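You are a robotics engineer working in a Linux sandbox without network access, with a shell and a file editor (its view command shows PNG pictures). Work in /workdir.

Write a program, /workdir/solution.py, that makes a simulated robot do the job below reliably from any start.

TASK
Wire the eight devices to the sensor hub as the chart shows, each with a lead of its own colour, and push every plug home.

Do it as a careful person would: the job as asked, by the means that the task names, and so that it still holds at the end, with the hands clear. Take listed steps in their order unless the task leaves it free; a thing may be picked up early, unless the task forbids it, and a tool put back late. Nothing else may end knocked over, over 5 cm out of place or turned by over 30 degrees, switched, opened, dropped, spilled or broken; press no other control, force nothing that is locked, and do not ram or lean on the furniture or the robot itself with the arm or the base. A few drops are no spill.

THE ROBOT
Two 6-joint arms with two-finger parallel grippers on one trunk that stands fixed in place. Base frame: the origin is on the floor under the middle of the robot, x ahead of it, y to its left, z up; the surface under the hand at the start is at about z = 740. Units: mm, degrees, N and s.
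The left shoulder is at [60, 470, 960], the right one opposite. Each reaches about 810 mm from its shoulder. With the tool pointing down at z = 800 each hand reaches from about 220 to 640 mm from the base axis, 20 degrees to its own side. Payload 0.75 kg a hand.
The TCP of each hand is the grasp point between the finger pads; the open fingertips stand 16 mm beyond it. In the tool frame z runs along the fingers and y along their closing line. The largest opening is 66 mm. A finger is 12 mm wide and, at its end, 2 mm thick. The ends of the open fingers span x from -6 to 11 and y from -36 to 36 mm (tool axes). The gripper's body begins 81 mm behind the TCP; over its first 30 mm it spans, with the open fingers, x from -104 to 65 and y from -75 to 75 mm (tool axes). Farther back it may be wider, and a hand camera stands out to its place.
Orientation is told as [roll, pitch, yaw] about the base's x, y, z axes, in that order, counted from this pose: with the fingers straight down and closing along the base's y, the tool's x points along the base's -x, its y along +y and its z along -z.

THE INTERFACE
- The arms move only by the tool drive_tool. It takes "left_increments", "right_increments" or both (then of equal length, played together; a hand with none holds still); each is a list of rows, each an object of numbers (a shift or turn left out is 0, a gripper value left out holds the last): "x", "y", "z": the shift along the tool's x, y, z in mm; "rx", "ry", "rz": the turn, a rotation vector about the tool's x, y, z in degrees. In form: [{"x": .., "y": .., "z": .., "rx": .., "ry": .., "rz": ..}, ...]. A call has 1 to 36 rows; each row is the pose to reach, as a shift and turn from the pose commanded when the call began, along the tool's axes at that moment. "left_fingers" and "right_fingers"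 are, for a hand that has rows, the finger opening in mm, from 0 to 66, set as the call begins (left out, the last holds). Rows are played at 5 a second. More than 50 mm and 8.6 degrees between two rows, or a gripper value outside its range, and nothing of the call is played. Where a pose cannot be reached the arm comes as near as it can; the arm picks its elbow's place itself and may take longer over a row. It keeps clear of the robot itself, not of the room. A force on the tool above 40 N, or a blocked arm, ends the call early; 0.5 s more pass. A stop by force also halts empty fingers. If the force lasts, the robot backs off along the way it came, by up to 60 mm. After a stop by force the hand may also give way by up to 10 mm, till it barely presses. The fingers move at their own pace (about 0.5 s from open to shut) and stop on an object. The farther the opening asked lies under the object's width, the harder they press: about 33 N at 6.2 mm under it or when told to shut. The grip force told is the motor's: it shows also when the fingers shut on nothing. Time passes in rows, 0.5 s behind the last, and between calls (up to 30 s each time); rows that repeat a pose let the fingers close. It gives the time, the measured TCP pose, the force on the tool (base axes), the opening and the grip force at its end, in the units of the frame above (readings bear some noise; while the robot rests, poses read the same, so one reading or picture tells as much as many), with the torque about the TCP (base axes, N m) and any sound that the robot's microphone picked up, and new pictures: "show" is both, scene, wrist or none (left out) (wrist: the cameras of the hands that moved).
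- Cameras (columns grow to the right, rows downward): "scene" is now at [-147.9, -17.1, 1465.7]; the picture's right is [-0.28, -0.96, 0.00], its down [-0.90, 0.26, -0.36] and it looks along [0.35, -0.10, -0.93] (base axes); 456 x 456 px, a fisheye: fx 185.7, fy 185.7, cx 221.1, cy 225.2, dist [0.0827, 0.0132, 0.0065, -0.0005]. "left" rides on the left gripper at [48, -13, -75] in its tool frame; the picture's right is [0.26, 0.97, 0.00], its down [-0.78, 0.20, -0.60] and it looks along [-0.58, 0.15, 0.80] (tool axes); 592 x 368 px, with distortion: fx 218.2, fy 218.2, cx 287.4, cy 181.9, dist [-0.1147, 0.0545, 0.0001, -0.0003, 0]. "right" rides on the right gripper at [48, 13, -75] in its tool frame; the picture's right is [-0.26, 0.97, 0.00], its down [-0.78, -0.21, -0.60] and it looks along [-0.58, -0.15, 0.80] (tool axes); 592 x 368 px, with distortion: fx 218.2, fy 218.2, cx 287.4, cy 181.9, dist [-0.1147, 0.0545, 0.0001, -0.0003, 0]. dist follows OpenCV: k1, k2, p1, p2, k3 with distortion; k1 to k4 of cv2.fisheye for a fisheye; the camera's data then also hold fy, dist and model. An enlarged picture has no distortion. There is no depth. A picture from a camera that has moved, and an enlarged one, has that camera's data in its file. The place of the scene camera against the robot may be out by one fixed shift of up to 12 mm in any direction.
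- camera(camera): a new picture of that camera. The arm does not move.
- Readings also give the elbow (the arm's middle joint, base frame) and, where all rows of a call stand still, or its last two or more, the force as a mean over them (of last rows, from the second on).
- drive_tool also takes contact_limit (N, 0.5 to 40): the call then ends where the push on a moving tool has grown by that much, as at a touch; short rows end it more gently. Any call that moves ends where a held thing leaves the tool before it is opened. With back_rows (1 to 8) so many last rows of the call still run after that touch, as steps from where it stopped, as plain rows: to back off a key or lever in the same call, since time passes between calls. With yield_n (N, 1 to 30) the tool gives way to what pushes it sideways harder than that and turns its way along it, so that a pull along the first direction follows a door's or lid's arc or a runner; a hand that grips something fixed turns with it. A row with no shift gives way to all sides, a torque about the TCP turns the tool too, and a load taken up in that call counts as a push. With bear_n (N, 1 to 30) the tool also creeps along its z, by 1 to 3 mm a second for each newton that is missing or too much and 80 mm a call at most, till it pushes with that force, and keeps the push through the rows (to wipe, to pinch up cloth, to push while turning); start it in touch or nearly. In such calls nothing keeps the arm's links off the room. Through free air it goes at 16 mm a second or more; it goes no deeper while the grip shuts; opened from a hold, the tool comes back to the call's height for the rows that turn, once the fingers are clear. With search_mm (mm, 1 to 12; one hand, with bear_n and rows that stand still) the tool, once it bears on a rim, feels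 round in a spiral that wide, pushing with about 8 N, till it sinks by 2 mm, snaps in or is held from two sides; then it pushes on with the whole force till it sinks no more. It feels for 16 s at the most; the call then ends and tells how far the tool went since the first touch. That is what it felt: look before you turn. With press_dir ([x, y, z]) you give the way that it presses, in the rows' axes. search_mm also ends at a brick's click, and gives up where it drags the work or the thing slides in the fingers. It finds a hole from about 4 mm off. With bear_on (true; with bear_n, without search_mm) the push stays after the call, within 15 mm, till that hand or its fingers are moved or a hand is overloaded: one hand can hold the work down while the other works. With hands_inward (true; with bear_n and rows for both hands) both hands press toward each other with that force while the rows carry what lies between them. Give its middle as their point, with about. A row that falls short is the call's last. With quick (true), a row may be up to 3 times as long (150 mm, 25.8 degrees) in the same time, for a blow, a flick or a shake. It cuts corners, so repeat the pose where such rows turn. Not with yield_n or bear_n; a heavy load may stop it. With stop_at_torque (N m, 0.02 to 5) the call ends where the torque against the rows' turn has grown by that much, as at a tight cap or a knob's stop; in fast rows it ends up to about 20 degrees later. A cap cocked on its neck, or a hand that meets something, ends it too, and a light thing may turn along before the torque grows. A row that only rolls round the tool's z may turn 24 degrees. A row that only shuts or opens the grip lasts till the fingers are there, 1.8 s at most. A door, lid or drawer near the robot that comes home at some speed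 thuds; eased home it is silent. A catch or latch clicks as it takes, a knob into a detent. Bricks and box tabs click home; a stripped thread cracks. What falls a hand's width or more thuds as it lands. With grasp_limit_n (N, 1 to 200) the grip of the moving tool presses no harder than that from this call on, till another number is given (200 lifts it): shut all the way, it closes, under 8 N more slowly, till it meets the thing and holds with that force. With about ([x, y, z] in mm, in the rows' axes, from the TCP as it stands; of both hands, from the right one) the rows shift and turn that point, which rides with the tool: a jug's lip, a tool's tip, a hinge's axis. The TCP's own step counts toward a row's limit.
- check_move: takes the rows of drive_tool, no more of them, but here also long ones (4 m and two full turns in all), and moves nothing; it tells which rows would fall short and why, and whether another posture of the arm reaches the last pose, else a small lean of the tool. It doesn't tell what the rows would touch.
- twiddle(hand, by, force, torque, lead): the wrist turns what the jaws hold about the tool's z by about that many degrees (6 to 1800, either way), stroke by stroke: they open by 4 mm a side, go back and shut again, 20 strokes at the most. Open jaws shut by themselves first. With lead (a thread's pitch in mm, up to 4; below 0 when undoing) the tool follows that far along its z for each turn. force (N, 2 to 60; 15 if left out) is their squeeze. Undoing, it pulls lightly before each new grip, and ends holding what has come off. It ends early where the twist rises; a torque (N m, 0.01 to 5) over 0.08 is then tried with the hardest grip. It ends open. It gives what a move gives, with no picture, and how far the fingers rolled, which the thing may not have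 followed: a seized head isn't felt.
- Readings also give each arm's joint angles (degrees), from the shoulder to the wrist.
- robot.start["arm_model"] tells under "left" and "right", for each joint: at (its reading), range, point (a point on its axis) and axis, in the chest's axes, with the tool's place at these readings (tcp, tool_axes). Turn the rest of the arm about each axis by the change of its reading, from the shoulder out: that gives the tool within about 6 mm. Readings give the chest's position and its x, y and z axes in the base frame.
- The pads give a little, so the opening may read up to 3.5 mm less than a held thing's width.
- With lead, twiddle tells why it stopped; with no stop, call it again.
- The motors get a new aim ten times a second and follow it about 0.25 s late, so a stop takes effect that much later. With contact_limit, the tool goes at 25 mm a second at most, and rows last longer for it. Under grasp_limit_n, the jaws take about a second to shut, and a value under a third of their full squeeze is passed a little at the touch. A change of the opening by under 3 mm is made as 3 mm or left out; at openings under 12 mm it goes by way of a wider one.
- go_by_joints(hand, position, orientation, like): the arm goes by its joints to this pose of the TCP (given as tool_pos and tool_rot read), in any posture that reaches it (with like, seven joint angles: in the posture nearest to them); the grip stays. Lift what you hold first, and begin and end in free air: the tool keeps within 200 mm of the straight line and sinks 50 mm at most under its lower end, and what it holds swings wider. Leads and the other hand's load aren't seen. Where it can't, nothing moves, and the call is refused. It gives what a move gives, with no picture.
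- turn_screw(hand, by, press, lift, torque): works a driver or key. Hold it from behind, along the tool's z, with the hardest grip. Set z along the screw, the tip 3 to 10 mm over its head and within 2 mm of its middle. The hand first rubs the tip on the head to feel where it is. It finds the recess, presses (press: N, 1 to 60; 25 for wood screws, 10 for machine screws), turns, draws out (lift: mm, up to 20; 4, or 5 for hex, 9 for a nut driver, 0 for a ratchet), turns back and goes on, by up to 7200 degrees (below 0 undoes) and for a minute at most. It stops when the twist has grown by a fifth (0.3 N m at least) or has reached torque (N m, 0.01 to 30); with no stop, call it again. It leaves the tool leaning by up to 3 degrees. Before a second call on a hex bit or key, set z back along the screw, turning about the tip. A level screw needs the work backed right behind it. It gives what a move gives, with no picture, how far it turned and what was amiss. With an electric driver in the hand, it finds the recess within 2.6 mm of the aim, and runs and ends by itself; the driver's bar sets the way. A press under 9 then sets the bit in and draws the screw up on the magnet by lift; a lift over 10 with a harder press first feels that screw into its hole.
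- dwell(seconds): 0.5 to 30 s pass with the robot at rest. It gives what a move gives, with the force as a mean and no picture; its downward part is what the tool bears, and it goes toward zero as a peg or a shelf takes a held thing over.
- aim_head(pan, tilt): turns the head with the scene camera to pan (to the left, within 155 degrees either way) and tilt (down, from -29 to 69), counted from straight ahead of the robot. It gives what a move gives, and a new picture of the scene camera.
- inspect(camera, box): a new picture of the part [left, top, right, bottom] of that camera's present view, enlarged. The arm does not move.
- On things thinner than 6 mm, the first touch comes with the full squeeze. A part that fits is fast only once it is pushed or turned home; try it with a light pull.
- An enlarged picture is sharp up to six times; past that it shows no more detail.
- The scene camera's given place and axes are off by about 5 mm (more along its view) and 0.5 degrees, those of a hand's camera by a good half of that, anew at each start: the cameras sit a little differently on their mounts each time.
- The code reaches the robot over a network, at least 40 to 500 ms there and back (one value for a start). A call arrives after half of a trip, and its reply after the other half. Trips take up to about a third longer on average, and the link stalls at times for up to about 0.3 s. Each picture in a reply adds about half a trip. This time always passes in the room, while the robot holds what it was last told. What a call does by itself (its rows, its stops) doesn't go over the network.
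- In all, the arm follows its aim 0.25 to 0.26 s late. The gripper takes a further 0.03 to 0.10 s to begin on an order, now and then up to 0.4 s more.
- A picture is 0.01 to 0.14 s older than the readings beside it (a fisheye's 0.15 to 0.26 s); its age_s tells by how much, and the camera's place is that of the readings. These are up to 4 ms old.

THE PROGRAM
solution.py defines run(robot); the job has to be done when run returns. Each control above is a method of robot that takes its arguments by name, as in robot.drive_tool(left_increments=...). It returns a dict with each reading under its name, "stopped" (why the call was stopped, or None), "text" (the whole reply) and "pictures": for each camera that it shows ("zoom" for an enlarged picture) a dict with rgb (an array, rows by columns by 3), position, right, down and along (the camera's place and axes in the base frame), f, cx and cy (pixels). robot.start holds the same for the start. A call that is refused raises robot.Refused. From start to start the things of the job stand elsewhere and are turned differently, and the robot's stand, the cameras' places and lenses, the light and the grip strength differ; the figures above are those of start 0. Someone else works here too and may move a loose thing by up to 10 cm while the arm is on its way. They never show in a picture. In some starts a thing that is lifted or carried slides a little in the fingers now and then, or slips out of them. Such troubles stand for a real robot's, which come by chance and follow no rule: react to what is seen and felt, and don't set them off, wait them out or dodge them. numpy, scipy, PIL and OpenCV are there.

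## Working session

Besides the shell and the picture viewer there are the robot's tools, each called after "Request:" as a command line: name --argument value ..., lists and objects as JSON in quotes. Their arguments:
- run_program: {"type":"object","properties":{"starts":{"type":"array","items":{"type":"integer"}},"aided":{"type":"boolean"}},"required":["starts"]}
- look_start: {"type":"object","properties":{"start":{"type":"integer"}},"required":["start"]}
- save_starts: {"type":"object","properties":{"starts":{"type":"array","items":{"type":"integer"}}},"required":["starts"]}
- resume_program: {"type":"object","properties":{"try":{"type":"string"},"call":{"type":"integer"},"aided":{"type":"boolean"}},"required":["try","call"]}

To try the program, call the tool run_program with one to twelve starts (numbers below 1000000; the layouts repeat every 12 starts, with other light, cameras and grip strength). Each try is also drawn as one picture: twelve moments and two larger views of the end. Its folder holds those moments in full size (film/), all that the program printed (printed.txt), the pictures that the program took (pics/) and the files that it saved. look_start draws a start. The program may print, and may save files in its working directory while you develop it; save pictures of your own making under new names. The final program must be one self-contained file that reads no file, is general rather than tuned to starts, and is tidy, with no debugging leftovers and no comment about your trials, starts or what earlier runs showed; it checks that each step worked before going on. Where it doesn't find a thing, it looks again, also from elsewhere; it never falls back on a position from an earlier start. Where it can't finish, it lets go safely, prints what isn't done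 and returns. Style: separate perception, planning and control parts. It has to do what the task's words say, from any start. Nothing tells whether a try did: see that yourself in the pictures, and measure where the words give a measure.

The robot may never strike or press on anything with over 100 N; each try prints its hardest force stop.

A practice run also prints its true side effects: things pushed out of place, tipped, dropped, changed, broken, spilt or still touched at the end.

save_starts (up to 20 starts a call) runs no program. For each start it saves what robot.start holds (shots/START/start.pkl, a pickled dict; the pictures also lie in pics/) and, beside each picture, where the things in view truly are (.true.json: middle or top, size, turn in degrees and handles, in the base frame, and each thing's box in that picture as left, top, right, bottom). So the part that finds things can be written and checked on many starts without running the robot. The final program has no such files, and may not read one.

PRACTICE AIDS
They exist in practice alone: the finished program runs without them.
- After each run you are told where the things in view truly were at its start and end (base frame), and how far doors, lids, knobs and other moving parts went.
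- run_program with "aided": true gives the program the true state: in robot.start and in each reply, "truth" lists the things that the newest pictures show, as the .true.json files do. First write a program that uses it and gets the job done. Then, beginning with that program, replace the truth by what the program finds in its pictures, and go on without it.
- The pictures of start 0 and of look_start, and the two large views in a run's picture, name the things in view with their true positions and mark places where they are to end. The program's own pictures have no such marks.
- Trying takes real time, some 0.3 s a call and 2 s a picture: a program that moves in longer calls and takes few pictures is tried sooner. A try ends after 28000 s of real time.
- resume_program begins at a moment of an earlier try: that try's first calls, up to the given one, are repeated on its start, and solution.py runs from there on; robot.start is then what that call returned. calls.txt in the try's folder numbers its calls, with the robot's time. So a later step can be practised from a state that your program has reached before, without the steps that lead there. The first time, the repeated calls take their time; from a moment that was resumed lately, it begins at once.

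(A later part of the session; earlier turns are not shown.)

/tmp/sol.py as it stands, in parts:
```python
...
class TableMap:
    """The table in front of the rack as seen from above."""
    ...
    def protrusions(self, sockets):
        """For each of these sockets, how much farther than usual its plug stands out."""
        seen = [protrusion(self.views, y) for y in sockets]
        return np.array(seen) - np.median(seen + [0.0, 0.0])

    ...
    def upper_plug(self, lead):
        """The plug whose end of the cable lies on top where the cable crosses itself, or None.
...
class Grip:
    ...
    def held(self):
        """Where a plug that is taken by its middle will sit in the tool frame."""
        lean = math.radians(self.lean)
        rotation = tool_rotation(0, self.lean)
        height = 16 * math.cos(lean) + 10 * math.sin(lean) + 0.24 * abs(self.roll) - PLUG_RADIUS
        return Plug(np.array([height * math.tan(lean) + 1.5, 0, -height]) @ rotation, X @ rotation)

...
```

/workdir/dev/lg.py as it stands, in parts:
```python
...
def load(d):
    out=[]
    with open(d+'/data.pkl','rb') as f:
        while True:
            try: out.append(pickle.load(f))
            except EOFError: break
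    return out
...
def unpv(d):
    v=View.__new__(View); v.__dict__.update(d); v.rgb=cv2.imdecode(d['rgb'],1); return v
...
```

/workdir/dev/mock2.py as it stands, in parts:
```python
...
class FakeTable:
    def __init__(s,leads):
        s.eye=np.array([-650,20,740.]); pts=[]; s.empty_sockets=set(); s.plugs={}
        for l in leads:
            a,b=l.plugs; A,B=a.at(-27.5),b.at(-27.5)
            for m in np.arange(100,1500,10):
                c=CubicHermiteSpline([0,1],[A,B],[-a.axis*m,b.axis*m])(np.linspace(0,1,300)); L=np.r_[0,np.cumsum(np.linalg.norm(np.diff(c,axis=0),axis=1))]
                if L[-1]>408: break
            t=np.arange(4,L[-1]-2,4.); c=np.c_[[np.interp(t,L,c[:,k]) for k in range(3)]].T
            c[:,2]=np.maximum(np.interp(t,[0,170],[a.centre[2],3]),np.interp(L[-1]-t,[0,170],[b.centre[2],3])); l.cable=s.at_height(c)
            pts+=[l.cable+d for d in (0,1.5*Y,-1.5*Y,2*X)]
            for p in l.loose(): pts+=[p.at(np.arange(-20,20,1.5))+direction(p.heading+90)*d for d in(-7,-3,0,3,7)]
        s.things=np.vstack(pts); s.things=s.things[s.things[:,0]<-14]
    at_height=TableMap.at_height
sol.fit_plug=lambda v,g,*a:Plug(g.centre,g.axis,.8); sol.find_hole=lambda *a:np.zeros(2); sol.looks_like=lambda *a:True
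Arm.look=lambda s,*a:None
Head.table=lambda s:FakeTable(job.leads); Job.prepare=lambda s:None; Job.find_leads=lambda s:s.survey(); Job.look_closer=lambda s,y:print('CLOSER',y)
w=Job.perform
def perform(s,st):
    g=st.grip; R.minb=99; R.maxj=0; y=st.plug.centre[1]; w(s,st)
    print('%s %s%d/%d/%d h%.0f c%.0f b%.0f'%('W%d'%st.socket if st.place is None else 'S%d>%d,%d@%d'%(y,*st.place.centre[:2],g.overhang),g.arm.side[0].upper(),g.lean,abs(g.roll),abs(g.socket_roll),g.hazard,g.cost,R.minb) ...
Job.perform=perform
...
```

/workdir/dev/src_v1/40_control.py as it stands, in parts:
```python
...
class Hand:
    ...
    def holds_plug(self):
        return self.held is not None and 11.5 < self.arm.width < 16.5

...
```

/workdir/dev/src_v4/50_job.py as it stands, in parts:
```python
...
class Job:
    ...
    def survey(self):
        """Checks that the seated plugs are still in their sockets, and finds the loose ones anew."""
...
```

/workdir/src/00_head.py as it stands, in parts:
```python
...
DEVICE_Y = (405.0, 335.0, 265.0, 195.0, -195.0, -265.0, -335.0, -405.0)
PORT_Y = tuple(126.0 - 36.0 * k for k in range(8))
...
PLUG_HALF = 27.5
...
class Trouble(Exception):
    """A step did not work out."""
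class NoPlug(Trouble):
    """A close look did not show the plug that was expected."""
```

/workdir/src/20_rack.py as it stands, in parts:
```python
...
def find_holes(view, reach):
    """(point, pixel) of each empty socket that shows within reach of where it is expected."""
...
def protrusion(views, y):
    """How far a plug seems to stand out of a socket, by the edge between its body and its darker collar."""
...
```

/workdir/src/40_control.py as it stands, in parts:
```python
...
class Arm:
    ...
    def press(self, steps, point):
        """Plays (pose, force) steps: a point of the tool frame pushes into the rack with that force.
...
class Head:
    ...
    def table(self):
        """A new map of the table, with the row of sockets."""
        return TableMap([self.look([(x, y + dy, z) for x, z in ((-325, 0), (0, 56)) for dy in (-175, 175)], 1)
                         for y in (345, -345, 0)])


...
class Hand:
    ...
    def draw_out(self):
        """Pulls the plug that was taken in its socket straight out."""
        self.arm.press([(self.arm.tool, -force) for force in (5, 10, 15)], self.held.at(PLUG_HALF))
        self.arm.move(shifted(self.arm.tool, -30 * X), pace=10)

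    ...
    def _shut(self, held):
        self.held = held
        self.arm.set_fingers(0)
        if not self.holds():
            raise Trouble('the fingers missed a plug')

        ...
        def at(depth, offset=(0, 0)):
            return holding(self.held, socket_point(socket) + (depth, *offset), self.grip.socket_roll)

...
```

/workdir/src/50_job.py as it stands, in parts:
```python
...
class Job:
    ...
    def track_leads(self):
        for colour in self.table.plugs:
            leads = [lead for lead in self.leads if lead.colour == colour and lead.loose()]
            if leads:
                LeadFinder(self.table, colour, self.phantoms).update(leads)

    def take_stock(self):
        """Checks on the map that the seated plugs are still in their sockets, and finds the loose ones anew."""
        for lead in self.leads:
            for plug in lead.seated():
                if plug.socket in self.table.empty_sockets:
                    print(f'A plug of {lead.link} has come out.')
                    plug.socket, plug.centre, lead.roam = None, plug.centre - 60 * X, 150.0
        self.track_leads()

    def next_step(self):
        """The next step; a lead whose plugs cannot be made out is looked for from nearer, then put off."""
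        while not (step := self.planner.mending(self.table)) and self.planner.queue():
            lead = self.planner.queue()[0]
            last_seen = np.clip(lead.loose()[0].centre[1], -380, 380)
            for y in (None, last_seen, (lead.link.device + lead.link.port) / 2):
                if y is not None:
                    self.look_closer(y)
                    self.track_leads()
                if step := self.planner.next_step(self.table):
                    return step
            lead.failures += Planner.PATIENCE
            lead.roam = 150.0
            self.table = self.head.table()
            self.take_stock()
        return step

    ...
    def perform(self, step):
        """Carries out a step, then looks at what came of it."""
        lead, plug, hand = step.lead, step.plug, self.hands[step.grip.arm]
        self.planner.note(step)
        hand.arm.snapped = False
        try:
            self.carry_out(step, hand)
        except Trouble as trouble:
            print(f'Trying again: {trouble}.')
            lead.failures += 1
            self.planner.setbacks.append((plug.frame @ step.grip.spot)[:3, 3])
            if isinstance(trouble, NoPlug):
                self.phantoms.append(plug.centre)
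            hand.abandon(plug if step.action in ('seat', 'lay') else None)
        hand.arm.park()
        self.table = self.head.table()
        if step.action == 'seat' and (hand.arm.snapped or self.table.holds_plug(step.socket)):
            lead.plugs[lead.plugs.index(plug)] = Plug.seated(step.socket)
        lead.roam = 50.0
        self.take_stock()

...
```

```bash
cd /workdir; python - <<'E'
def sub(path, old, new, count=1):
    s=open(path).read(); assert s.count(old)>=1, (path, old); open(path,'w').write(s.replace(old,new,count))
p='src/40_control.py'
sub(p,"        self.arm.press([(self.arm.tool, -force) for force in (5, 10, 15)], self.held.at(PLUG_HALF))\n","")
sub(p,"raise Trouble('the fingers missed a plug')","raise (Trouble if self.grip.overhang > 1 or self.arm.width > 1 else NoPlug)('the fingers missed a plug')")
sub('src/00_head.py','"""A close look did not show the plug that was expected."""','"""A plug is not where it was expected."""')
p='src/50_job.py'
sub(p,'''                    print(f'A plug of {lead.link} has come out.')
                    plug.socket, plug.centre, lead.roam = None, plug.centre - 60 * X, 150.0
        self.track_leads()
''','''                    self.unseat(lead, plug)
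        self.track_leads()

    @staticmethod
    def unseat(lead, plug):
        print(f'A plug of {lead.link} has come out.')
        plug.socket, plug.centre, lead.roam = None, plug.centre - 60 * X, 150.0
''')
sub(p,'''                self.phantoms.append(plug.centre)
''','''                self.phantoms.append(plug.centre)
                if plug.socket is not None:
                    self.unseat(lead, plug)
''')
sub(p,'''        lead.roam = 50.0
        self.take_stock()''','''        self.take_stock()''')
sub(p,'''        hand.arm.snapped = False
''','''        hand.arm.snapped, lead.roam = False, 50.0
''')
s=open('dev/mock2.py').read()
s=s.replace("    at_height=TableMap.at_height\n","    at_height=TableMap.at_height\n    def protrusions(s,y): return np.array([2.0*(job.planner.tries['push',q]==0) for q in y])\n    def holds_plug(s,y): return False\n    def upper_plug(s,l): return l.plugs[0]\n")
s=s.replace("lambda s:s.survey()","lambda s:(setattr(s,'table',s.head.table()),s.take_stock())").replace("'W%d'%st.socket","'%s%d'%(st.action,st.socket)").replace("'S%d>%d,%d@%d'%(y,","'%s%d>%d,%d@%d'%(st.action,y,")
open('dev/mock2.py','w').write(s)
E
bash dev/mk.sh dev/rec.py; python dev/mock2.py 0 2 2>&1 | cut -c1-2200; cat > /tmp/t.py <<'E'
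exec(open('dev/lg.py').read())
for s in range(42,54):
    E=[e for e in load(f'runs/020_start{s}') if e['tag']=='table' and len(e['views'])==3]
    big={}; false=[]
    for k,e in enumerate(E):
        V=[unpv(v) for v in e['views']]; ys=[p[3] for l in e['leads'] for p in l['plugs'] if p[3] is not None]
        v=[protrusion(V,y) for y in ys]; o=np.array(v)-np.median(v+[0,0])
        for y,d in zip(ys,o):
            if d>3.5 or (d>1.7 and k==len(E)-1): big.setdefault(y,[]).append('#%d %.1f'%(k,d))
        empty={p[1] for w in V for p,_ in find_holes(w,2)}
        false+=[(k,y,protrusion(V,y)) for y in DEVICE_Y+PORT_Y if y not in ys and y not in empty]
    print(s,{y:v[:3] for y,v in big.items()},'unseated but not empty',false)
E
python /tmp/t.py
```

```text
layout 0
drag377>-111,429@178 L0/0/0 h0 c0 b20; drag377>-111,429@178 L0/0/0 h0 c0 b20; lay377>-110,452@0 L10/0/0 h0 c0 b29; lay333>-110,412@0 L10/0/0 h0 c0 b33; drag281>-109,344@178 L0/0/0 h0 c0 b24; drag281>-109,344@178 L0/0/0 h0 c0 b24; lay281>-110,368@0 L10/0/0 h0 c0 b36; lay236>-110,324@0 L10/0/0 h0 c0 b38; drag164>-128,268@161 L10/0/0 h0 c1 b23; drag164>-128,268@161 L10/0/0 h0 c1 b23; lay164>-110,280@0 L10/0/0 h0 c0 b43; lay119>-120,236@0 L10/0/0 h0 c0 b45; drag60>-101,101@177 L0/0/0 h0 c0 b47; drag60>-101,101@177 L0/0/0 h0 c0 b47; lay-388>-120,-436@0 R10/0/0 h0 c0 b18; lay-344>-120,-392@0 R10/0/0 h0 c0 b17; lay-278>-90,-352@0 R10/0/0 h0 c0 b24; lay-238>-110,-308@0 R10/0/0 h0 c0 b24; drag-169>-107,-147@177 R0/0/0 h0 c0 b33; drag-169>-107,-147@177 R0/0/0 h0 c0 b33; seat195 L25/0/0 h0 c0 b35; seat126 L32/0/0 h0 c1 b37; seat-265 R25/0/0 h0 c0 b20; seat-126 R25/0/0 h0 c0 b30; seat-195 R25/0/0 h0 c0 b27; seat54 R25/0/35 h0 c2 b12; seat-18 L28/0/35 h0 c5 b15; seat265 L25/0/0 h0 c0 b27; seat-54 R16/0/16 h0 c2 b15; seat-335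 R22/8/0 h0 c2 b15; seat18 L25/0/35 h0 c2 b12; seat335 L25/0/0 h0 c0 b20; seat-90 R19/8/0 h0 c3 b14; seat-405 R16/8/23 h0 c4 b16; seat90 L25/0/16 h0 c0 b27; seat405 L25/0/0 h0 c0 b14; push-265 R25/0/0 h0 c0 b23; push-126 R25/0/0 h0 c0 b37; push265 L25/0/0 h0 c0 b30; push-18 R25/0/16 h0 c0 b31; push-90 R25/0/0 h0 c0 b42; push-405 R25/0/8 h0 c0 b15; push90 L25/0/16 h0 c0 b32; push405 L25/0/0 h0 c0 b18; push195 L25/0/0 h0 c0 b38; push126 L25/0/8 h0 c0 b37; push-195 R25/0/0 h0 c0 b29; push54 L25/0/23 h0 c1 b27; push18 R25/0/23 h0 c1 b27; push335 L25/0/0 h0 c0 b23; push-54 R25/0/8 h0 c0 b37; push-335 R25/0/0 h0 c0 b18; 8 of 8 devices are wired.
3559 788 17s

layout 1
drag420>-108,431@178 L0/0/0 h0 c0 b20; drag420>-108,431@178 L0/0/0 h0 c0 b20; lay420>-70,452@0 L26/0/0 h0 c2 b17; lay375>-60,408@0 L26/0/0 h0 c2 b21; drag318>-119,349@170 L0/0/0 h0 c0 b23; drag318>-119,349@170 L0/0/0 h0 c0 b23; lay318>-80,368@0 L18/0/0 h0 c1 b24; lay275>-100,324@0 L10/0/0 h0 c0 b34; drag207>-105,260@177 L0/0/0 h0 c0 b29; drag207>-105,260@177 L0/0/0 h0 c0 b29; lay207>-80,280@0 L26/0/0 h0 c1 b27; lay161>-70,236@0 L26/0/0 h0 c2 b32; drag111>-108,84@177 L0/0/0 h0 c0 b46; drag111>-108,84@177 L0/0/0 h0 c0 b46; drag-421>-109,-366@179 R0/0/0 h0 c0 b21; drag-421>-109,-366@179 R0/0/0 h0 c0 b21; lay-421>-60,-436@22 R18/0/0 h0 c3 b16; lay-376>-60,-396@22 R18/0/0 h0 c4 b19; drag-278>-111,-327@178 R0/0/0 h0 c0 b23; drag-278>-111,-327@178 R0/0/0 h0 c0 b23; lay-278>-90,-352@0 R18/0/0 h0 c0 b30; lay-235>-90,-308@0 R26/0/0 h0 c1 b33; drag-184>-124,-195@137 R0/0/0 h0 c3 b35; drag-184>-124,-195@137 R0/0/0 h0 c3 b35; seat195 L25/0/0 h0 c0 b33; seat126 L25/0/0 h0 c0 b41; seat-265 R25/0/0 h1 c1 b23; lay-163>-100,-264@42 R18/0/0 h0 c2 b41; seat-126 R25/0/0 h0 c0 b38; seat-195 R25/0/0 h0 c0 b30; seat54 R28/8/35 h0 c6 b13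; seat-18 L28/0/35 h0 c3 b12; seat265 L25/0/0 h0 c0 b25; seat-54 R25/0/16 h0 c0 b26; seat-335 R25/0/0 h0 c0 b16; seat18 L25/0/29 h0 c2 b17; seat335 L25/0/0 h0 c0 b19; seat-90 R22/0/8 h0 c0 b16; seat-405 R22/0/16 h0 c1 b15; seat90 L25/0/8 h0 c0 b22; seat405 L25/0/0 h0 c0 b13; push265 L25/0/0 h0 c0 b28; push-18 R25/0/23 h0 c1 b26; push-90 R25/0/8 h0 c0 b36; push-405 R25/0/0 h0 c0 b16; push405 L25/0/0 h0 c0 b17; push90 L25/0/8 h0 c0 b39; push-265 R25/0/0 h0 c0 b26; push-126 R25/0/0 h0 c0 b41; push-54 R25/0/16 h0 c0 b30; push-335 R25/0/0 h0 c0 b20; push18 L25/0/29 h0 c2 b21; push335 L25/0/0 h0 c0 b22; push-195 R25/0/0 h0 c0 b33; push54 L28/0/16 h0 c1 b31; push126 L25/0/0 h0 c0 b44; push195 L25/0/0 h0 c0 b35; 8 of 8 devices are wired.
3856 859 20s
42 {54.0: ['#34 7.0'], 90.0: ['#36 13.2', '#37 11.2', '#38 11.6'], 18.0: ['#37 13.2', '#45 1.9'], 195.0: ['#45 1.9']} unseated but not empty [(34, 90.0, np.float64(14.3)), (35, 90.0, np.float64(9.05))]
43 {-18.0: ['#23 14.2']} unseated but not empty [(16, 54.0, np.float64(7.550000000000001))]
44 {126.0: ['#22 14.0'], 265.0: ['#36 1.9']} unseated but not empty []
45 {} unseated but not empty []
46 {18.0: ['#30 14.0'], 335.0: ['#30 6.8', '#31 6.9', '#32 10.0'], -265.0: ['#41 2.2']} unseated but not empty []
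47 {-18.0: ['#37 14.1'], 54.0: ['#37 9.1'], 126.0: ['#42 4.5'], -195.0: ['#42 1.8'], 18.0: ['#42 1.8']} unseated but not empty []
48 {-265.0: ['#29 1.8']} unseated but not empty []
49 {-54.0: ['#28 7.2', '#29 7.5', '#30 7.5'], -335.0: ['#28 13.8']} unseated but not empty []
50 {} unseated but not empty []
51 {18.0: ['#27 14.2'], 335.0: ['#38 3.4']} unseated but not empty []
52 {-265.0: ['#31 2.1'], 195.0: ['#31 2.6']} unseated but not empty []
53 {335.0: ['#31 1.8']} unseated but not empty [(14, 54.0, np.float64(5.800000000000001))]
```

```bash
cd /workdir && ls && ls src dev && wc -l src/* solution.py && ls runs | tail -8
```

```text
__pycache__
dev
pics
runs
shots
solution.py
src
start0
dev:
a1.py
a10.py
a2.py
a3.py
a4.py
a5.py
a6.py
a7.py
a8.py
a9.py
b1.py
b2.py
b3.py
b4.py
b5.py
b6.py
b7.py
base.py
c1.py
c2.py
c3.py
c4.py
c5.py
cam.py
ctl.py
d1.py
d2.py
d3.py
d4.py
draw.py
e1.py
e2.py
exp1.py
exp2.py
exp3.py
f1.py
f2.py
f3.py
kin.py
lg.py
mk.sh
mock.py
mock2.py
mont.py
rec.py
s1.py
s2.py
s3.py
show.py
src_v1
src_v2
src_v3
src_v4
st.sh
t1.py
t2.py
t3.py
t4.py
t5.py
t6.py
t7.py
t8.py
t9.py
v1.py
x1.py

src:
00_head.py
10_geometry.py
15_arm.py
20_rack.py
25_leads.py
28_close.py
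30_plan.py
40_control.py
50_job.py
    48 src/00_head.py
   183 src/10_geometry.py
   103 src/15_arm.py
   187 src/20_rack.py
   375 src/25_leads.py
   147 src/28_close.py
   377 src/30_plan.py
   470 src/40_control.py
   150 src/50_job.py
  2104 solution.py
  4144 total
022_start46
022_start47
022_start52
023_start46
023_start47
023_start50
023_start52
023_start53
```

```bash
cd /workdir && cat src/0*.py src/1*.py src/2*.py
```

```text
"""Wires the eight devices to the sensor hub as the chart shows.

Lengths are in mm, angles in degrees, poses are 4x4 matrices. Unless said otherwise,
places are in the rack frame, which the head camera finds anew in every run: its origin
lies on the table under the middle of the rack's face, x points into the rack, z up.
"""
import contextlib
import copy
import itertools
import math
from collections import Counter
from dataclasses import dataclass, replace

import cv2
import numpy as np
from scipy import ndimage
from scipy.optimize import least_squares, linear_sum_assignment
from scipy.spatial import cKDTree
from scipy.spatial.transform import Rotation

# Dimensions of the equipment.
TABLE_Z = 740.0
SOCKET_Z = 42.0
DEVICE_Y = (405.0, 335.0, 265.0, 195.0, -195.0, -265.0, -335.0, -405.0)
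PORT_Y = tuple(126.0 - 36.0 * k for k in range(8))
HOLE_RADIUS = 5.05
RING_RADIUS = 10.5

# A plug's outline as (place along its axis from the middle, radius); the tip is last.
PLUG_OUTLINE = np.array([(-27.5, 3.0), (-16.6, 5.1), (-16.5, 6.0), (-15.0, 7.45), (6.3, 7.45),
                         (6.5, 7.2), (17.5, 7.2), (17.6, 4.3), (27.5, 4.3)])
PLUG_HALF = 27.5
PLUG_RADIUS = 7.45
SEAT_DEPTH = 10.0
CABLE_RADIUS = 2.2
CABLE_LENGTH = 408.0

X, Y, Z = np.eye(3)


class Trouble(Exception):
    """A step did not work out."""


class NoPlug(Trouble):
    """A plug is not where it was expected."""


# ======================================================================================
# Geometry
# ======================================================================================

def turn(vector):
    """Rotation matrix of a rotation vector in degrees."""
    return cv2.Rodrigues(np.radians(np.asarray(vector, float)))[0]


def turn_vector(matrix):
    return Rotation.from_matrix(matrix).as_rotvec(degrees=True)


def pose(position=(0, 0, 0), rotation=np.eye(3)):
    result = np.eye(4)
    result[:3, :3], result[:3, 3] = rotation, position
    return result


def small_pose(values):
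    """Pose of three shifts and a rotation vector."""
    return pose(values[:3], turn(values[3:6]))


def inverse(frame):
    return pose(-frame[:3, :3].T @ frame[:3, 3], frame[:3, :3].T)


def apply(frame, points):
    return np.asarray(points, float) @ frame[:3, :3].T + frame[:3, 3]


def shifted(frame, shift):
    return pose(frame[:3, 3] + shift, frame[:3, :3])


def difference(goal, frame):
    """Shift and rotation vector that lead from a pose to the goal."""
    return np.r_[goal[:3, 3] - frame[:3, 3], turn_vector(goal[:3, :3] @ frame[:3, :3].T)]


def unit(vectors):
    return vectors / np.maximum(np.linalg.norm(vectors, axis=-1, keepdims=True), 1e-9)


def wrap(angle):
    return (angle + 180.0) % 360.0 - 180.0


def direction(heading):
    angle = np.radians(heading)
    return np.stack([np.cos(angle), np.sin(angle), 0.0 * angle], -1)


def heading_of(vectors):
    return np.degrees(np.arctan2(vectors[..., 1], vectors[..., 0]))


FINGERS_DOWN = np.diag([-1.0, 1.0, -1.0])


def tool_rotation(heading=0.0, lean=0.0, roll=0.0):
    """Fingers down, leaning towards the heading and rolled about it."""
    return turn(heading * Z) @ turn(roll * X) @ turn(-lean * Y) @ FINGERS_DOWN


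class Grid:
    """A raster on a plane: pixel (row, column) lies at corner + row * down + column * right."""

    def __init__(self, corner, down, right, shape):
        self.corner, self.down, self.right = (np.array(v, float) for v in (corner, down, right))
        self.shape = tuple(int(round(n)) for n in shape)

    @classmethod
    def upright(cls, y, z, half_width, half_height, step, x=0.0):
        """On a plane parallel to the rack's face, as seen from the robot."""
        return cls((x, y + half_width, z + half_height), -step * Z, -step * Y,
                   (2 * half_height / step + 1, 2 * half_width / step + 1))

    @classmethod
    def level(cls, x, y, half_depth, half_width, step, z):
        """On a level plane, as seen from above."""
        return cls((x + half_depth, y + half_width, z), -step * X, -step * Y,
                   (2 * half_depth / step + 1, 2 * half_width / step + 1))

    def point(self, row, column):
        return self.corner + np.multiply.outer(row, self.down) + np.multiply.outer(column, self.right)

    def points(self):
        return self.point(*np.indices(self.shape))

    def pixel(self, points):
        offset = np.asarray(points) - self.corner
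        return tuple(offset @ axis / (axis @ axis) for axis in (self.down, self.right))


class View:
    """A picture with the lens and the pose of its camera."""

    def __init__(self, picture):
        self.rgb = np.asarray(picture['rgb'])
        self.focal = np.array([picture['f'], picture.get('fy', picture['f'])], float)
        self.centre = np.array([picture['cx'], picture['cy']], float)
        self.model, self.dist = picture.get('model'), picture.get('dist')
        axes = np.array([picture['right'], picture['down'], picture['along']], float).T
        self.pose = pose(picture['position'], Rotation.from_matrix(axes).as_matrix())

    @property
    def eye(self):
        return self.pose[:3, 3]

    def moved(self, frame):
        view = copy.copy(self)
        view.pose = frame @ self.pose
        return view

    def project(self, points):
        local = apply(inverse(self.pose), points)
        flat = local[..., :2] / np.maximum(local[..., 2:], 1e-3)
        square = (flat ** 2).sum(-1, keepdims=True)
        if self.model == 'fisheye':
            angle = np.arctan(np.sqrt(square))
            bent = angle * np.polyval([*self.dist[3::-1], 1.0], angle ** 2)
            flat = unit(flat) * bent
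        elif self.dist is not None:
            k1, k2, p1, p2, k3 = self.dist
            square = np.minimum(square, 4.0)
            skew = np.array([p2, p1])
            flat = flat * (np.polyval([k3, k2, k1, 1.0], square) + 2 * flat @ skew[:, None]) + square * skew
        return flat * self.focal + self.centre

    def rays(self, pixels):
        """Directions of sight in an enlarged picture, which has no distortion."""
        flat = (np.asarray(pixels, float) - self.centre) / self.focal
        return unit(np.concatenate([flat, np.ones_like(flat[..., :1])], -1) @ self.pose[:3, :3].T)

    def contains(self, pixels, margin=2):
        return ((pixels > margin) & (pixels < np.array(self.rgb.shape[1::-1]) - 1 - margin)).all(-1)

    def sample(self, points):
        """Colours at a raster of points, and which of them are in the picture."""
        pixels = self.project(points).astype(np.float32)
        return cv2.remap(self.rgb, pixels, None, cv2.INTER_CUBIC), self.contains(pixels)


def mosaic(views, grid):
    """The pictures laid onto a grid, later ones on top, and which part of it they cover."""
    points = grid.points()
    image, seen = np.zeros(grid.shape + (3,), np.uint8), np.zeros(grid.shape, bool)
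    for view in views:
        colours, inside = view.sample(points)
        image[inside] = colours[inside]
        seen |= inside
    return image, seen


def peak(scores):
    """Row and column of the maximum to a fraction of a pixel, and its score (0 at the border)."""
    row, column = np.unravel_index(scores.argmax(), scores.shape)
    if not (0 < row < scores.shape[0] - 1 and 0 < column < scores.shape[1] - 1):
        return row, column, 0.0

    def vertex(before, top, after):
        return (after - before) / (2 * (2 * top - before - after) + 1e-9)

    return (row + vertex(*scores[row - 1:row + 2, column]),
            column + vertex(*scores[row, column - 1:column + 2]), float(scores[row, column]))


def tone(image):
    """Brightness, compressed so that dark and light parts show alike contrast."""
    return np.sqrt(0.3 * image.max(-1) + 0.7 * image.min(-1) + 4.0).astype(np.float32)


def yellowness(colours):
    red, green, blue = np.moveaxis(np.asarray(colours, np.float32), -1, 0)
    return (np.minimum(red, 1.3 * green) - blue) / (red + 10.0)


def colour_name(colours):
    return 'yellow' if np.median(yellowness(colours)) > 0.4 else 'grey'


class Kinematics:
    """An arm's six joints as its readings tell them, in the base frame."""

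    def __init__(self, model, chest):
        self.used = [j for j, axis in enumerate(model['axis']) if np.any(axis)]
        self.home, self.limits = (np.array(model[key], float)[self.used] for key in ('at', 'range'))
        self.points = apply(chest, np.array(model['point'])[self.used])
        self.axes = unit(np.array(model['axis'], float)[self.used]) @ chest[:3, :3].T
        axes = Rotation.from_matrix(np.array(model['tool_axes']).T).as_matrix()
        self.tool = chest @ pose(model['tcp'], axes)

    def chain(self, joints):
        """The tool's pose, and a point and the axis of each joint."""
        frame, points, axes = np.eye(4), [], []
        for point, axis, angle in zip(self.points, self.axes, joints - self.home):
            points.append(apply(frame, point))
            axes.append(frame[:3, :3] @ axis)
            rotation = turn(axis * angle)
            frame = frame @ pose(point - rotation @ point, rotation)
        return frame @ self.tool, np.array(points), np.array(axes)

    def forward(self, joints):
        return self.chain(joints)[0]

    def jacobian(self, joints):
        """Shift and turn of the tool for a degree of each joint."""
        tool, points, axes = self.chain(joints)
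        return np.c_[np.radians(np.cross(axes, tool[:3, 3] - points)), axes].T

    def solve(self, goal, joints):
        """The joint angles near the given ones that reach the goal, or None."""
        for _ in range(80):
            step = np.linalg.solve(self.jacobian(joints), difference(goal, self.forward(joints)))
            largest = np.abs(step).max()
            joints = joints + step * min(1.0, 10.0 / max(largest, 1e-9))
            if largest < 1e-3:
                return joints
        return None

    def loads(self, joints):
        """The lever with which the weight beyond each joint turns it, as a part of the upper arm's length."""
        tool, points, axes = self.chain(joints)
        hand = apply(tool, (0, 0, -110))
        middles = np.array([hand, (points[2] + hand) / 2, (points[3] + hand) / 2, hand, hand, hand])
        return (np.cross(middles - points, -Z) * axes).sum(1) / np.linalg.norm(self.points[2] - self.points[1])


class Calibration:
    """Where a hand truly is in the rack frame for given joint readings.

    The readings are out by an offset and a sag of each joint. These, the camera's seat on
    the hand and the place of the base are fitted to what the hand's camera sees of the rack.
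    """
    SPREAD = np.r_[[2.0] * 6, [1.0] * 6, [3.0] * 3, [0.3] * 3, 12, 12, 1.0, 0.1, 0.1, 1.0]

    def __init__(self, kinematics, base, mount):
        self.kinematics, self.given_base, self.given_mount = kinematics, base, mount
        self.sights = []
        self._set(np.zeros(len(self.SPREAD)))

    def _set(self, values):
        self.values, self.offset, self.sag = values, values[:6], values[6:12]
        self.mount = self.given_mount @ small_pose(values[12:18])
        self.base = small_pose(values[18:]) @ self.given_base

    def _errors(self, joints):
        return self.offset + self.sag * self.kinematics.loads(joints)

    def tool(self, joints):
        return self.base @ self.kinematics.forward(joints + self._errors(joints))

    def joints(self, tool, near):
        """The joint readings at which the hand has this true pose, or None."""
        true = self.kinematics.solve(inverse(self.base) @ tool, near + self._errors(near))
        return None if true is None else true - self._errors(true - self._errors(true))

    def posture(self, tool):
        """For a tool pose: the reach from shoulder to wrist, the wrist's bend, its downward part and its twist."""
        _, shoulder, elbow, _, wrist, _ = self.kinematics.points
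        upper, lower = np.linalg.norm(elbow - shoulder), np.linalg.norm(wrist - elbow)
        span = apply(tool @ inverse(self.kinematics.tool), wrist) - apply(self.base, shoulder)
        reach, outward = np.linalg.norm(span), unit(span)
        up = unit(Z - outward * outward[2])
        cos = min((lower ** 2 + reach ** 2 - upper ** 2) / (2 * lower * reach), 1.0)
        sin = math.sqrt(1 - cos ** 2)
        along, below = tool[:3, 2] @ (cos * outward - sin * up), tool[:3, 2] @ (-sin * outward - cos * up)
        twist = heading_of(np.cross(tool[:3, 1], Z)) - heading_of(span)
        return reach, math.degrees(math.acos(along)), math.degrees(math.atan2(below, along)), twist

    def place(self, view, joints):
        """The view of the hand's camera at these joint readings, in the rack frame."""
        given = self.kinematics.forward(joints) @ self.given_mount
        return view.moved(self.tool(joints) @ self.mount @ inverse(given))

    def fit(self):
        def errors(values):
            self._set(values)
            misses = [(self.place(v, q).project(p) - uv).ravel() / 0.6 for v, q, p, uv in self.sights]
            return np.concatenate(misses + [values / self.SPREAD])

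        self._set(least_squares(errors, self.values, loss='soft_l1', x_scale=self.SPREAD).x)


# ======================================================================================
# Perception: the rack and the chart
# ======================================================================================

def socket_point(y):
    return np.array([0.0, y, SOCKET_Z])


def find_hub(view):
    """Rough pose of the rack in the base frame, from the row of white rings on the hub."""
    step = 1.5
    grid = Grid.level(560, 0, 180, 420, step, TABLE_Z + SOCKET_Z)
    radii = np.hypot(*np.mgrid[-9:10, -9:10]) * step
    ring = ndimage.gaussian_filter(((radii > HOLE_RADIUS) & (radii < RING_RADIUS)).astype(np.float32), 0.7)
    rings = cv2.matchTemplate(np.pad(tone(view.sample(grid.points())[0]), 9, 'edge'), ring, cv2.TM_CCOEFF_NORMED)
    rings = ndimage.maximum_filter(rings, 3) + 0.1 * rings
    best = (0.0, None)
    for heading in np.arange(-15.0, 15.1, 1.0):
        along = direction(heading + 90)[:2] / step
        row = np.array([np.roll(rings, np.round(y * along).astype(int), (0, 1)) for y in PORT_Y])
        i, j, score = peak((row.mean(0) + row.min(0)) / 2)
        if score > best[0]:
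            best = (score, pose(grid.point(i, j) - SOCKET_Z * Z, turn(heading * Z)))
    return best[1] if best[0] > 0.45 else None


def find_holes(view, reach):
    """(point, pixel) of each empty socket that shows within reach of where it is expected."""
    step, size = 0.25, 36
    radii = np.hypot(*np.mgrid[-size:size + 1, -size:size + 1]) * step
    disc = np.clip(2 * (radii - HOLE_RADIUS) + 0.5, 0, 1).astype(np.float32)
    found = []
    for y in DEVICE_Y + PORT_Y:
        grid = Grid.upright(y, SOCKET_Z, size * step + reach, size * step + reach, step)
        image, inside = view.sample(grid.points())
        if inside.all():
            i, j, score = peak(cv2.matchTemplate(image.max(2).astype(np.float32), disc, cv2.TM_CCOEFF_NORMED))
< truncated lines 372-751 >
...ite(costs[best]):
            return np.inf, None
        return costs[best], np.vstack([self._course(self.half - 1, best), other._course(*other.end_index[partners[best]])[::-1]])


def overlapping(first, second):
    along = np.linspace(-14, 14, 8)
    return np.linalg.norm(first.at(along)[:, None] - second.at(along), axis=2).min() < 7


def count_near(points, point):
    return sum(np.linalg.norm((other - point)[:2]) < 8 for other in points)


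def cheapest_disjoint(choices, clash):
    """One (cost, plugs, ...) from each list such that no two plugs clash and the sum of costs is least."""
    partial = [(0.0, (), ())]
    for options in choices:
        partial = sorted(((cost + option[0], used + option[1], chosen + (option,))
                          for cost, used, chosen in partial for option in options
                          if not any((a, b) in clash for a in used for b in option[1])),
                         key=lambda entry: entry[0])[:300]
    return partial[0][2] if partial else ()


class LeadFinder:
    """Tells which plugs on a map of the table belong to which lead of one colour."""
    WORST_CABLE, UNSEEN = 30.0, 15.0

    def __init__(self, table, colour, phantoms=()):
        """Phantoms are places at which a close look found no plug."""
        self.table, self.colour = table, colour
        self.plugs = [replace(plug, score=plug.score - 0.08 * count_near(phantoms, plug.centre)) for plug in table.plugs[colour]]
        self.plugs = [plug for plug in self.plugs if plug.score > 0.45]
        self.trails = {plug: Trail(table, plug, colour) for plug in self.plugs}
        self.clash = {(a, b) for a in self.plugs for b in self.plugs if overlapping(a, b)}
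        self.cables = {}

    def _cable(self, first, second):
        if (first, second) not in self.cables:
            if first not in self.trails:
                self.trails[first] = Trail(self.table, first, self.colour)
            cost, course = self.trails[first].join(self.trails[second])
            self.cables[first, second] = (cost, course) if cost < self.WORST_CABLE else (self.WORST_CABLE, None)
        return self.cables[first, second]

    def _pairs(self):
        return [pair for pair in itertools.combinations(self.plugs, 2) if pair not in self.clash]

    @staticmethod
    def _doubt(plug):
        return 35 * max(0.82 - plug.score, 0)

    def discover(self, count):
        """So many leads, of which nothing is known yet; the two plugs of an unused lead lie close."""
        options = []
        for pair in self._pairs():
            cost, course = self._cable(*pair)
            apart = np.linalg.norm(pair[0].centre - pair[1].centre)
            if course is not None:
                options.append((cost + sum(map(self._doubt, pair)) + min(apart, 200) / 30, pair, course))
        chosen = cheapest_disjoint([options] * count, self.clash)
        return [Lead(self.colour, list(pair), cable=course) for _, pair, course in chosen]

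    def _options(self, lead):
        def moved(old, new):
            shift = np.linalg.norm(new.centre - old.centre) + 25 * np.linalg.norm(new.axis - old.axis)
            return self._doubt(new) + 5 * math.log1p(shift / lead.roam)

        options, loose = [], lead.loose()
        if len(loose) == 2:
            for pair in self._pairs():
                cost, course = self._cable(*pair)
                for order in (pair, pair[::-1]):
                    options.append((cost + sum(map(moved, loose, order)), order, order, course))
            for plug, k in itertools.product(self.plugs, (0, 1)):
                order = (plug, None) if k == 0 else (None, plug)
                options.append((self.WORST_CABLE + moved(loose[k], plug) + self.UNSEEN, (plug,), order, None))
        else:
            for plug in self.plugs:
                cost, course = self._cable(lead.seated()[0], plug)
                options.append((cost + moved(loose[0], plug), (plug,), (plug,), course))
        options = sorted(options, key=lambda option: option[0])[:25]
        return options + [(self.WORST_CABLE + self.UNSEEN * len(loose), (), (None,) * len(loose), None)]

    def update(self, leads):
        """Gives known leads the plugs that fit the cables' courses and their last places best."""
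        chosen = cheapest_disjoint([self._options(lead) for lead in leads], self.clash)
        for lead, (_, _, found, course) in zip(leads, chosen):
            for old, new in zip(lead.loose(), found):
                old.score = 0.0 if new is None else new.score
                if new is not None:
                    old.centre, old.axis = new.centre, new.axis
            lead.cable = course
            if None not in found:
                lead.roam = Lead.roam


class Clutter:
    """Where cables and other plugs are around a plug that is to be taken.

    What the loose plugs and their cables do not account for hangs from the sockets, at a
    height that one picture does not tell; so it counts at each height that it may have.
    A loose plug counts by its axis alone, as it rolls away from a finger on its flank.
    """

    def __init__(self, table, leads, target):
        def near(points, reach):
            gaps, nearest = cKDTree(points).query(table.things)
            return gaps < np.broadcast_to(reach, len(points))[nearest]

        along = np.arange(-PLUG_HALF, PLUG_HALF, 1.5)
        on_plug, on_cable, own = np.zeros((3, len(table.things)), bool)
        axes = []
        for lead in leads:
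            for plug in (plug for plug in lead.loose() if plug.score):
                on_plug |= near(plug.at(along), plug_radius(along) + 4)
                on_cable |= near(lead.course(plug)[:56], 5.5)
                if plug is target:
                    own = near(lead.course(plug)[:46], 5.5)
                else:
                    axes.append(plug.at(along))
        hanging = table.things[~on_plug & ~on_cable]
        hanging = hanging[cKDTree(hanging).query_ball_point(hanging, 5.0, return_length=True) > 9]
        lowest, highest = np.interp(hanging[:, 0], (-150, -30), (3, 34)), np.interp(hanging[:, 0], (-260, -90), (16, 46))
        hanging = np.vstack([table.at_height(hanging, z) for z in np.linspace(lowest, highest, 3)])
        self.points = np.vstack([hanging, table.things[on_cable & ~on_plug & ~own], *axes])
        self.weights = np.where(np.arange(len(self.points)) < len(hanging), 1.0, 0.5)
        self.plan = cKDTree(self.points[:, :2])
        self.seated = [plug for lead in leads for plug in lead.seated()]
        bodies = [plug.at(np.arange(-PLUG_HALF, PLUG_HALF, 4)) + across * Y for plug in self.seated for across in (-5, 5)]
        self.roof = cKDTree(np.vstack([hanging, *bodies])[:, :2])

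    def around(self, point, reach):
        """The points within reach of a place, and how bad it is to catch each."""
        near = self.plan.query_ball_point(point[:2], reach)
        return self.points[near], self.weights[near]

    def clearance(self, points):
        return self.plan.query(points[..., :2])[0]

    def covers(self, points):
        """Whether a seated plug or a hanging cable is above each of these points."""
        return self.roof.query(points[..., :2])[0] < 9


# ======================================================================================
# Perception: a plug or a socket at close range
# ======================================================================================

def bilinear(image, pixels):
    pixels = np.asarray(pixels, np.float32)
    values = cv2.remap(image, pixels.reshape(len(pixels), -1, 2), None, cv2.INTER_LINEAR)
    return values.reshape(pixels.shape[:-1] + image.shape[2:])


class Edges:
    """How strong an edge runs across a given direction anywhere in a picture, from 0 to 1."""

    def __init__(self, view, blur):
        image = cv2.GaussianBlur(np.log(view.rgb + np.float32(10)), (0, 0), blur)
        dv, du = (blur * slope for slope in np.gradient(image, axis=(0, 1)))
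        self.tensor = np.dstack([(du * du).mean(2), 2 * (du * dv).mean(2), (dv * dv).mean(2)])

    def across(self, pixels, normals):
        """For pixels of shape (points, trials, 2) and one normal for each point."""
        weights = np.c_[normals[:, 0] ** 2, normals.prod(1), normals[:, 1] ** 2]
        slope = np.sqrt(np.maximum((bilinear(self.tensor, pixels) * weights[:, None]).sum(-1), 0))
        return slope / (slope + 0.04)


class PlugContour:
    """The rims and flanks that a plug shows to a camera above and behind it."""
    RIMS = ((27.6, 4.5), (17.3, 7.5), (6.4, 7.3), (-16.4, 4.9), (-27.5, 3.0))
    FLANKS = ((22.5, 26.5), (8.0, 16.0), (-13.0, 5.0), (-26.5, -21.0))

    @classmethod
    def curves(cls, plug, eye):
        offset = eye - plug.centre
        offset = offset - plug.axis * (offset @ plug.axis)
        up = unit(offset)
        side = np.cross(plug.axis, up)

        def surface(along, radius, angle):
            return plug.at(along) + np.reshape(radius, (-1, 1)) * (np.outer(np.cos(angle), up) + np.outer(np.sin(angle), side))

        curves = [surface(along, radius, np.linspace(-1.15, 1.15, 16)) for along, radius in cls.RIMS]
        for ends, sign in itertools.product(cls.FLANKS, (-1, 1)):
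            along = np.linspace(*ends, 8)
            radius = plug_radius(along)
            curves.append(surface(along, radius, sign * np.arccos(radius / np.linalg.norm(offset))))
        return curves

    @classmethod
    def project(cls, plug, view):
        """Pixels along the contour and the normals there."""
        curves = [view.project(curve) for curve in cls.curves(plug, view.eye)]
        tangents = unit(np.vstack([np.gradient(curve, axis=0) for curve in curves]))
        return np.vstack(curves), tangents[:, ::-1] * (1, -1)


def nearest_edges(edges, pixels, normals, reach):
    """The offset of the best edge along each normal, and its strength."""
    offsets = np.linspace(-reach, reach, 41)
    strength = edges.across(pixels[:, None] + offsets[:, None] * normals[:, None], normals)
    tops = np.pad((strength[:, 1:-1] >= strength[:, :-2]) & (strength[:, 1:-1] > strength[:, 2:]), ((0, 0), (1, 1)))
    best = (strength * tops * np.exp(-(offsets / reach) ** 2)).argmax(1)
    index = np.arange(len(pixels))
    return offsets[best], (strength * tops)[index, best]


def fit_plug(view, guess, up, spread):
    """Fits a plug's contour to an enlarged picture.

    The spread tells how far the guess may be out: along the plug, sideways and in the
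    direction up (mm), then in yaw and pitch (degrees). The score is the share of the
    contour that was found, less a little for straying from the guess.
    """
    side = unit(np.cross(up, guess.axis))
    frame = np.array([guess.axis, side, np.cross(guess.axis, side)])
    spread = np.array(spread, float)
    scale = view.focal[0] / np.linalg.norm(guess.centre - view.eye)

    def varied(values):
        return Plug(guess.centre + values[:3] @ frame, unit(np.r_[1, np.tan(np.radians(values[3:]))] @ frame))

    def settle(values):
        for window in (1.2, 0.8, 0.5, 0.35):
            pixels, normals = PlugContour.project(varied(values), view)
            offsets, strength = nearest_edges(fine, pixels, normals, window * scale)
            targets = pixels + offsets[:, None] * normals

            def errors(trial):
                return ((PlugContour.project(varied(trial), view)[0] - targets) * normals).sum(1) / scale

            slopes = np.array([errors(values + 0.1 * d) - errors(values) for d in np.eye(5)]).T / 0.1
            misses, step = errors(values), np.zeros(5)
            for _ in range(6):
                weights = strength / (1 + ((misses + slopes @ step) / (0.3 * window)) ** 2) / 0.3 ** 2
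                normal = slopes.T @ (slopes * weights[:, None]) + np.diag(spread ** -2)
                step = -np.linalg.solve(normal, slopes.T @ (weights * misses) + values / spread ** 2)
            values = values + step
        pixels, normals = PlugContour.project(varied(values), view)
        offsets, strength = nearest_edges(fine, pixels, normals, 0.5 * scale)
        share = np.mean(np.minimum(strength / 0.3, 1) * np.exp(-(offsets / (0.3 * scale)) ** 2))
        return replace(varied(values), score=float(share - 0.004 * ((values / spread) ** 2).sum()))

    coarse, fine = Edges(view, 0.35 * scale), Edges(view, max(0.11 * scale, 1.0))
    shifts = np.array(list(itertools.product(*(np.arange(-n, n + 1) / 2 for n in np.round(3.5 * spread[:2])))))
    starts = []
    for angles in itertools.product(*(np.arange(-2 * s // 3 + 1, 2 * s // 3 + 1) * 3.0 for s in spread[3:])):
        values = np.r_[0, 0, 0, angles]
        pixels, normals = PlugContour.project(varied(values), view)
        slopes = np.array([PlugContour.project(varied(values + d), view)[0] - pixels for d in np.eye(5)[:2]])
        scores = coarse.across(pixels[:, None] + np.einsum('sk,kpc->psc', shifts, slopes), normals).mean(0)
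        starts.append((scores.max(), np.r_[shifts[scores.argmax()], 0, angles]))
    starts.sort(key=lambda start: -start[0])
    return max((settle(values) for _, values in starts[:3]), key=lambda plug: plug.score)


def looks_like(view, plug, colour):
    """Whether a lying plug's body has this colour and is brighter than the table beside it."""
    body, *sides = (bilinear(view.rgb, view.project(plug.at(np.arange(-24.0, 4)) + offset))
                    for offset in (2 * Z, 13 * direction(plug.heading + 90), 13 * direction(plug.heading - 90)))
    names = [colour_name(sample) for sample in body]
    return names.count(colour) > len(names) / 3 and np.median(body.max(1)) > 1.15 * min(np.median(s.max(1)) for s in sides)


def find_hole(view, y, plug):
    """Sideways and upward offset of a socket's hole from where it is expected, or None.

    The held plug may hide a part of it.
    """
    step, reach = 0.15, 4.5
    size, shift = int((reach + HOLE_RADIUS) / step) + 2, int(reach / step)
    grid = Grid.upright(y, SOCKET_Z, size * step, size * step, step)
    points = grid.points()
    image = cv2.GaussianBlur(np.log(view.sample(points)[0].max(2) + np.float32(10)), (0, 0), 1.3)
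    sight = unit(points - view.eye)
    hidden = np.zeros(grid.shape, bool)
    for along in np.arange(5.0, PLUG_HALF - 1, 2.0):
        hidden |= np.linalg.norm(np.cross(sight, plug.at(along) - view.eye), axis=2) < plug_radius(along)
    slopes = np.array(np.gradient(image)) * ~hidden
    votes, angles = 0.0, np.radians(np.arange(0, 360, 6))
    for outward in np.c_[np.cos(angles), np.sin(angles)]:
        slope = np.tensordot(outward, slopes, 1)
        centre = size + outward[::-1] * HOLE_RADIUS / step
        votes += cv2.getRectSubPix((np.maximum(slope, 0) / (np.abs(slope) + 0.05)).astype(np.float32),
                                   (2 * shift + 1,) * 2, tuple(centre)) / len(angles)
    i, j, score = peak(votes)
    return (grid.point(i + size - shift, j + size - shift) - socket_point(y))[1:] if score > 0.18 else None
```

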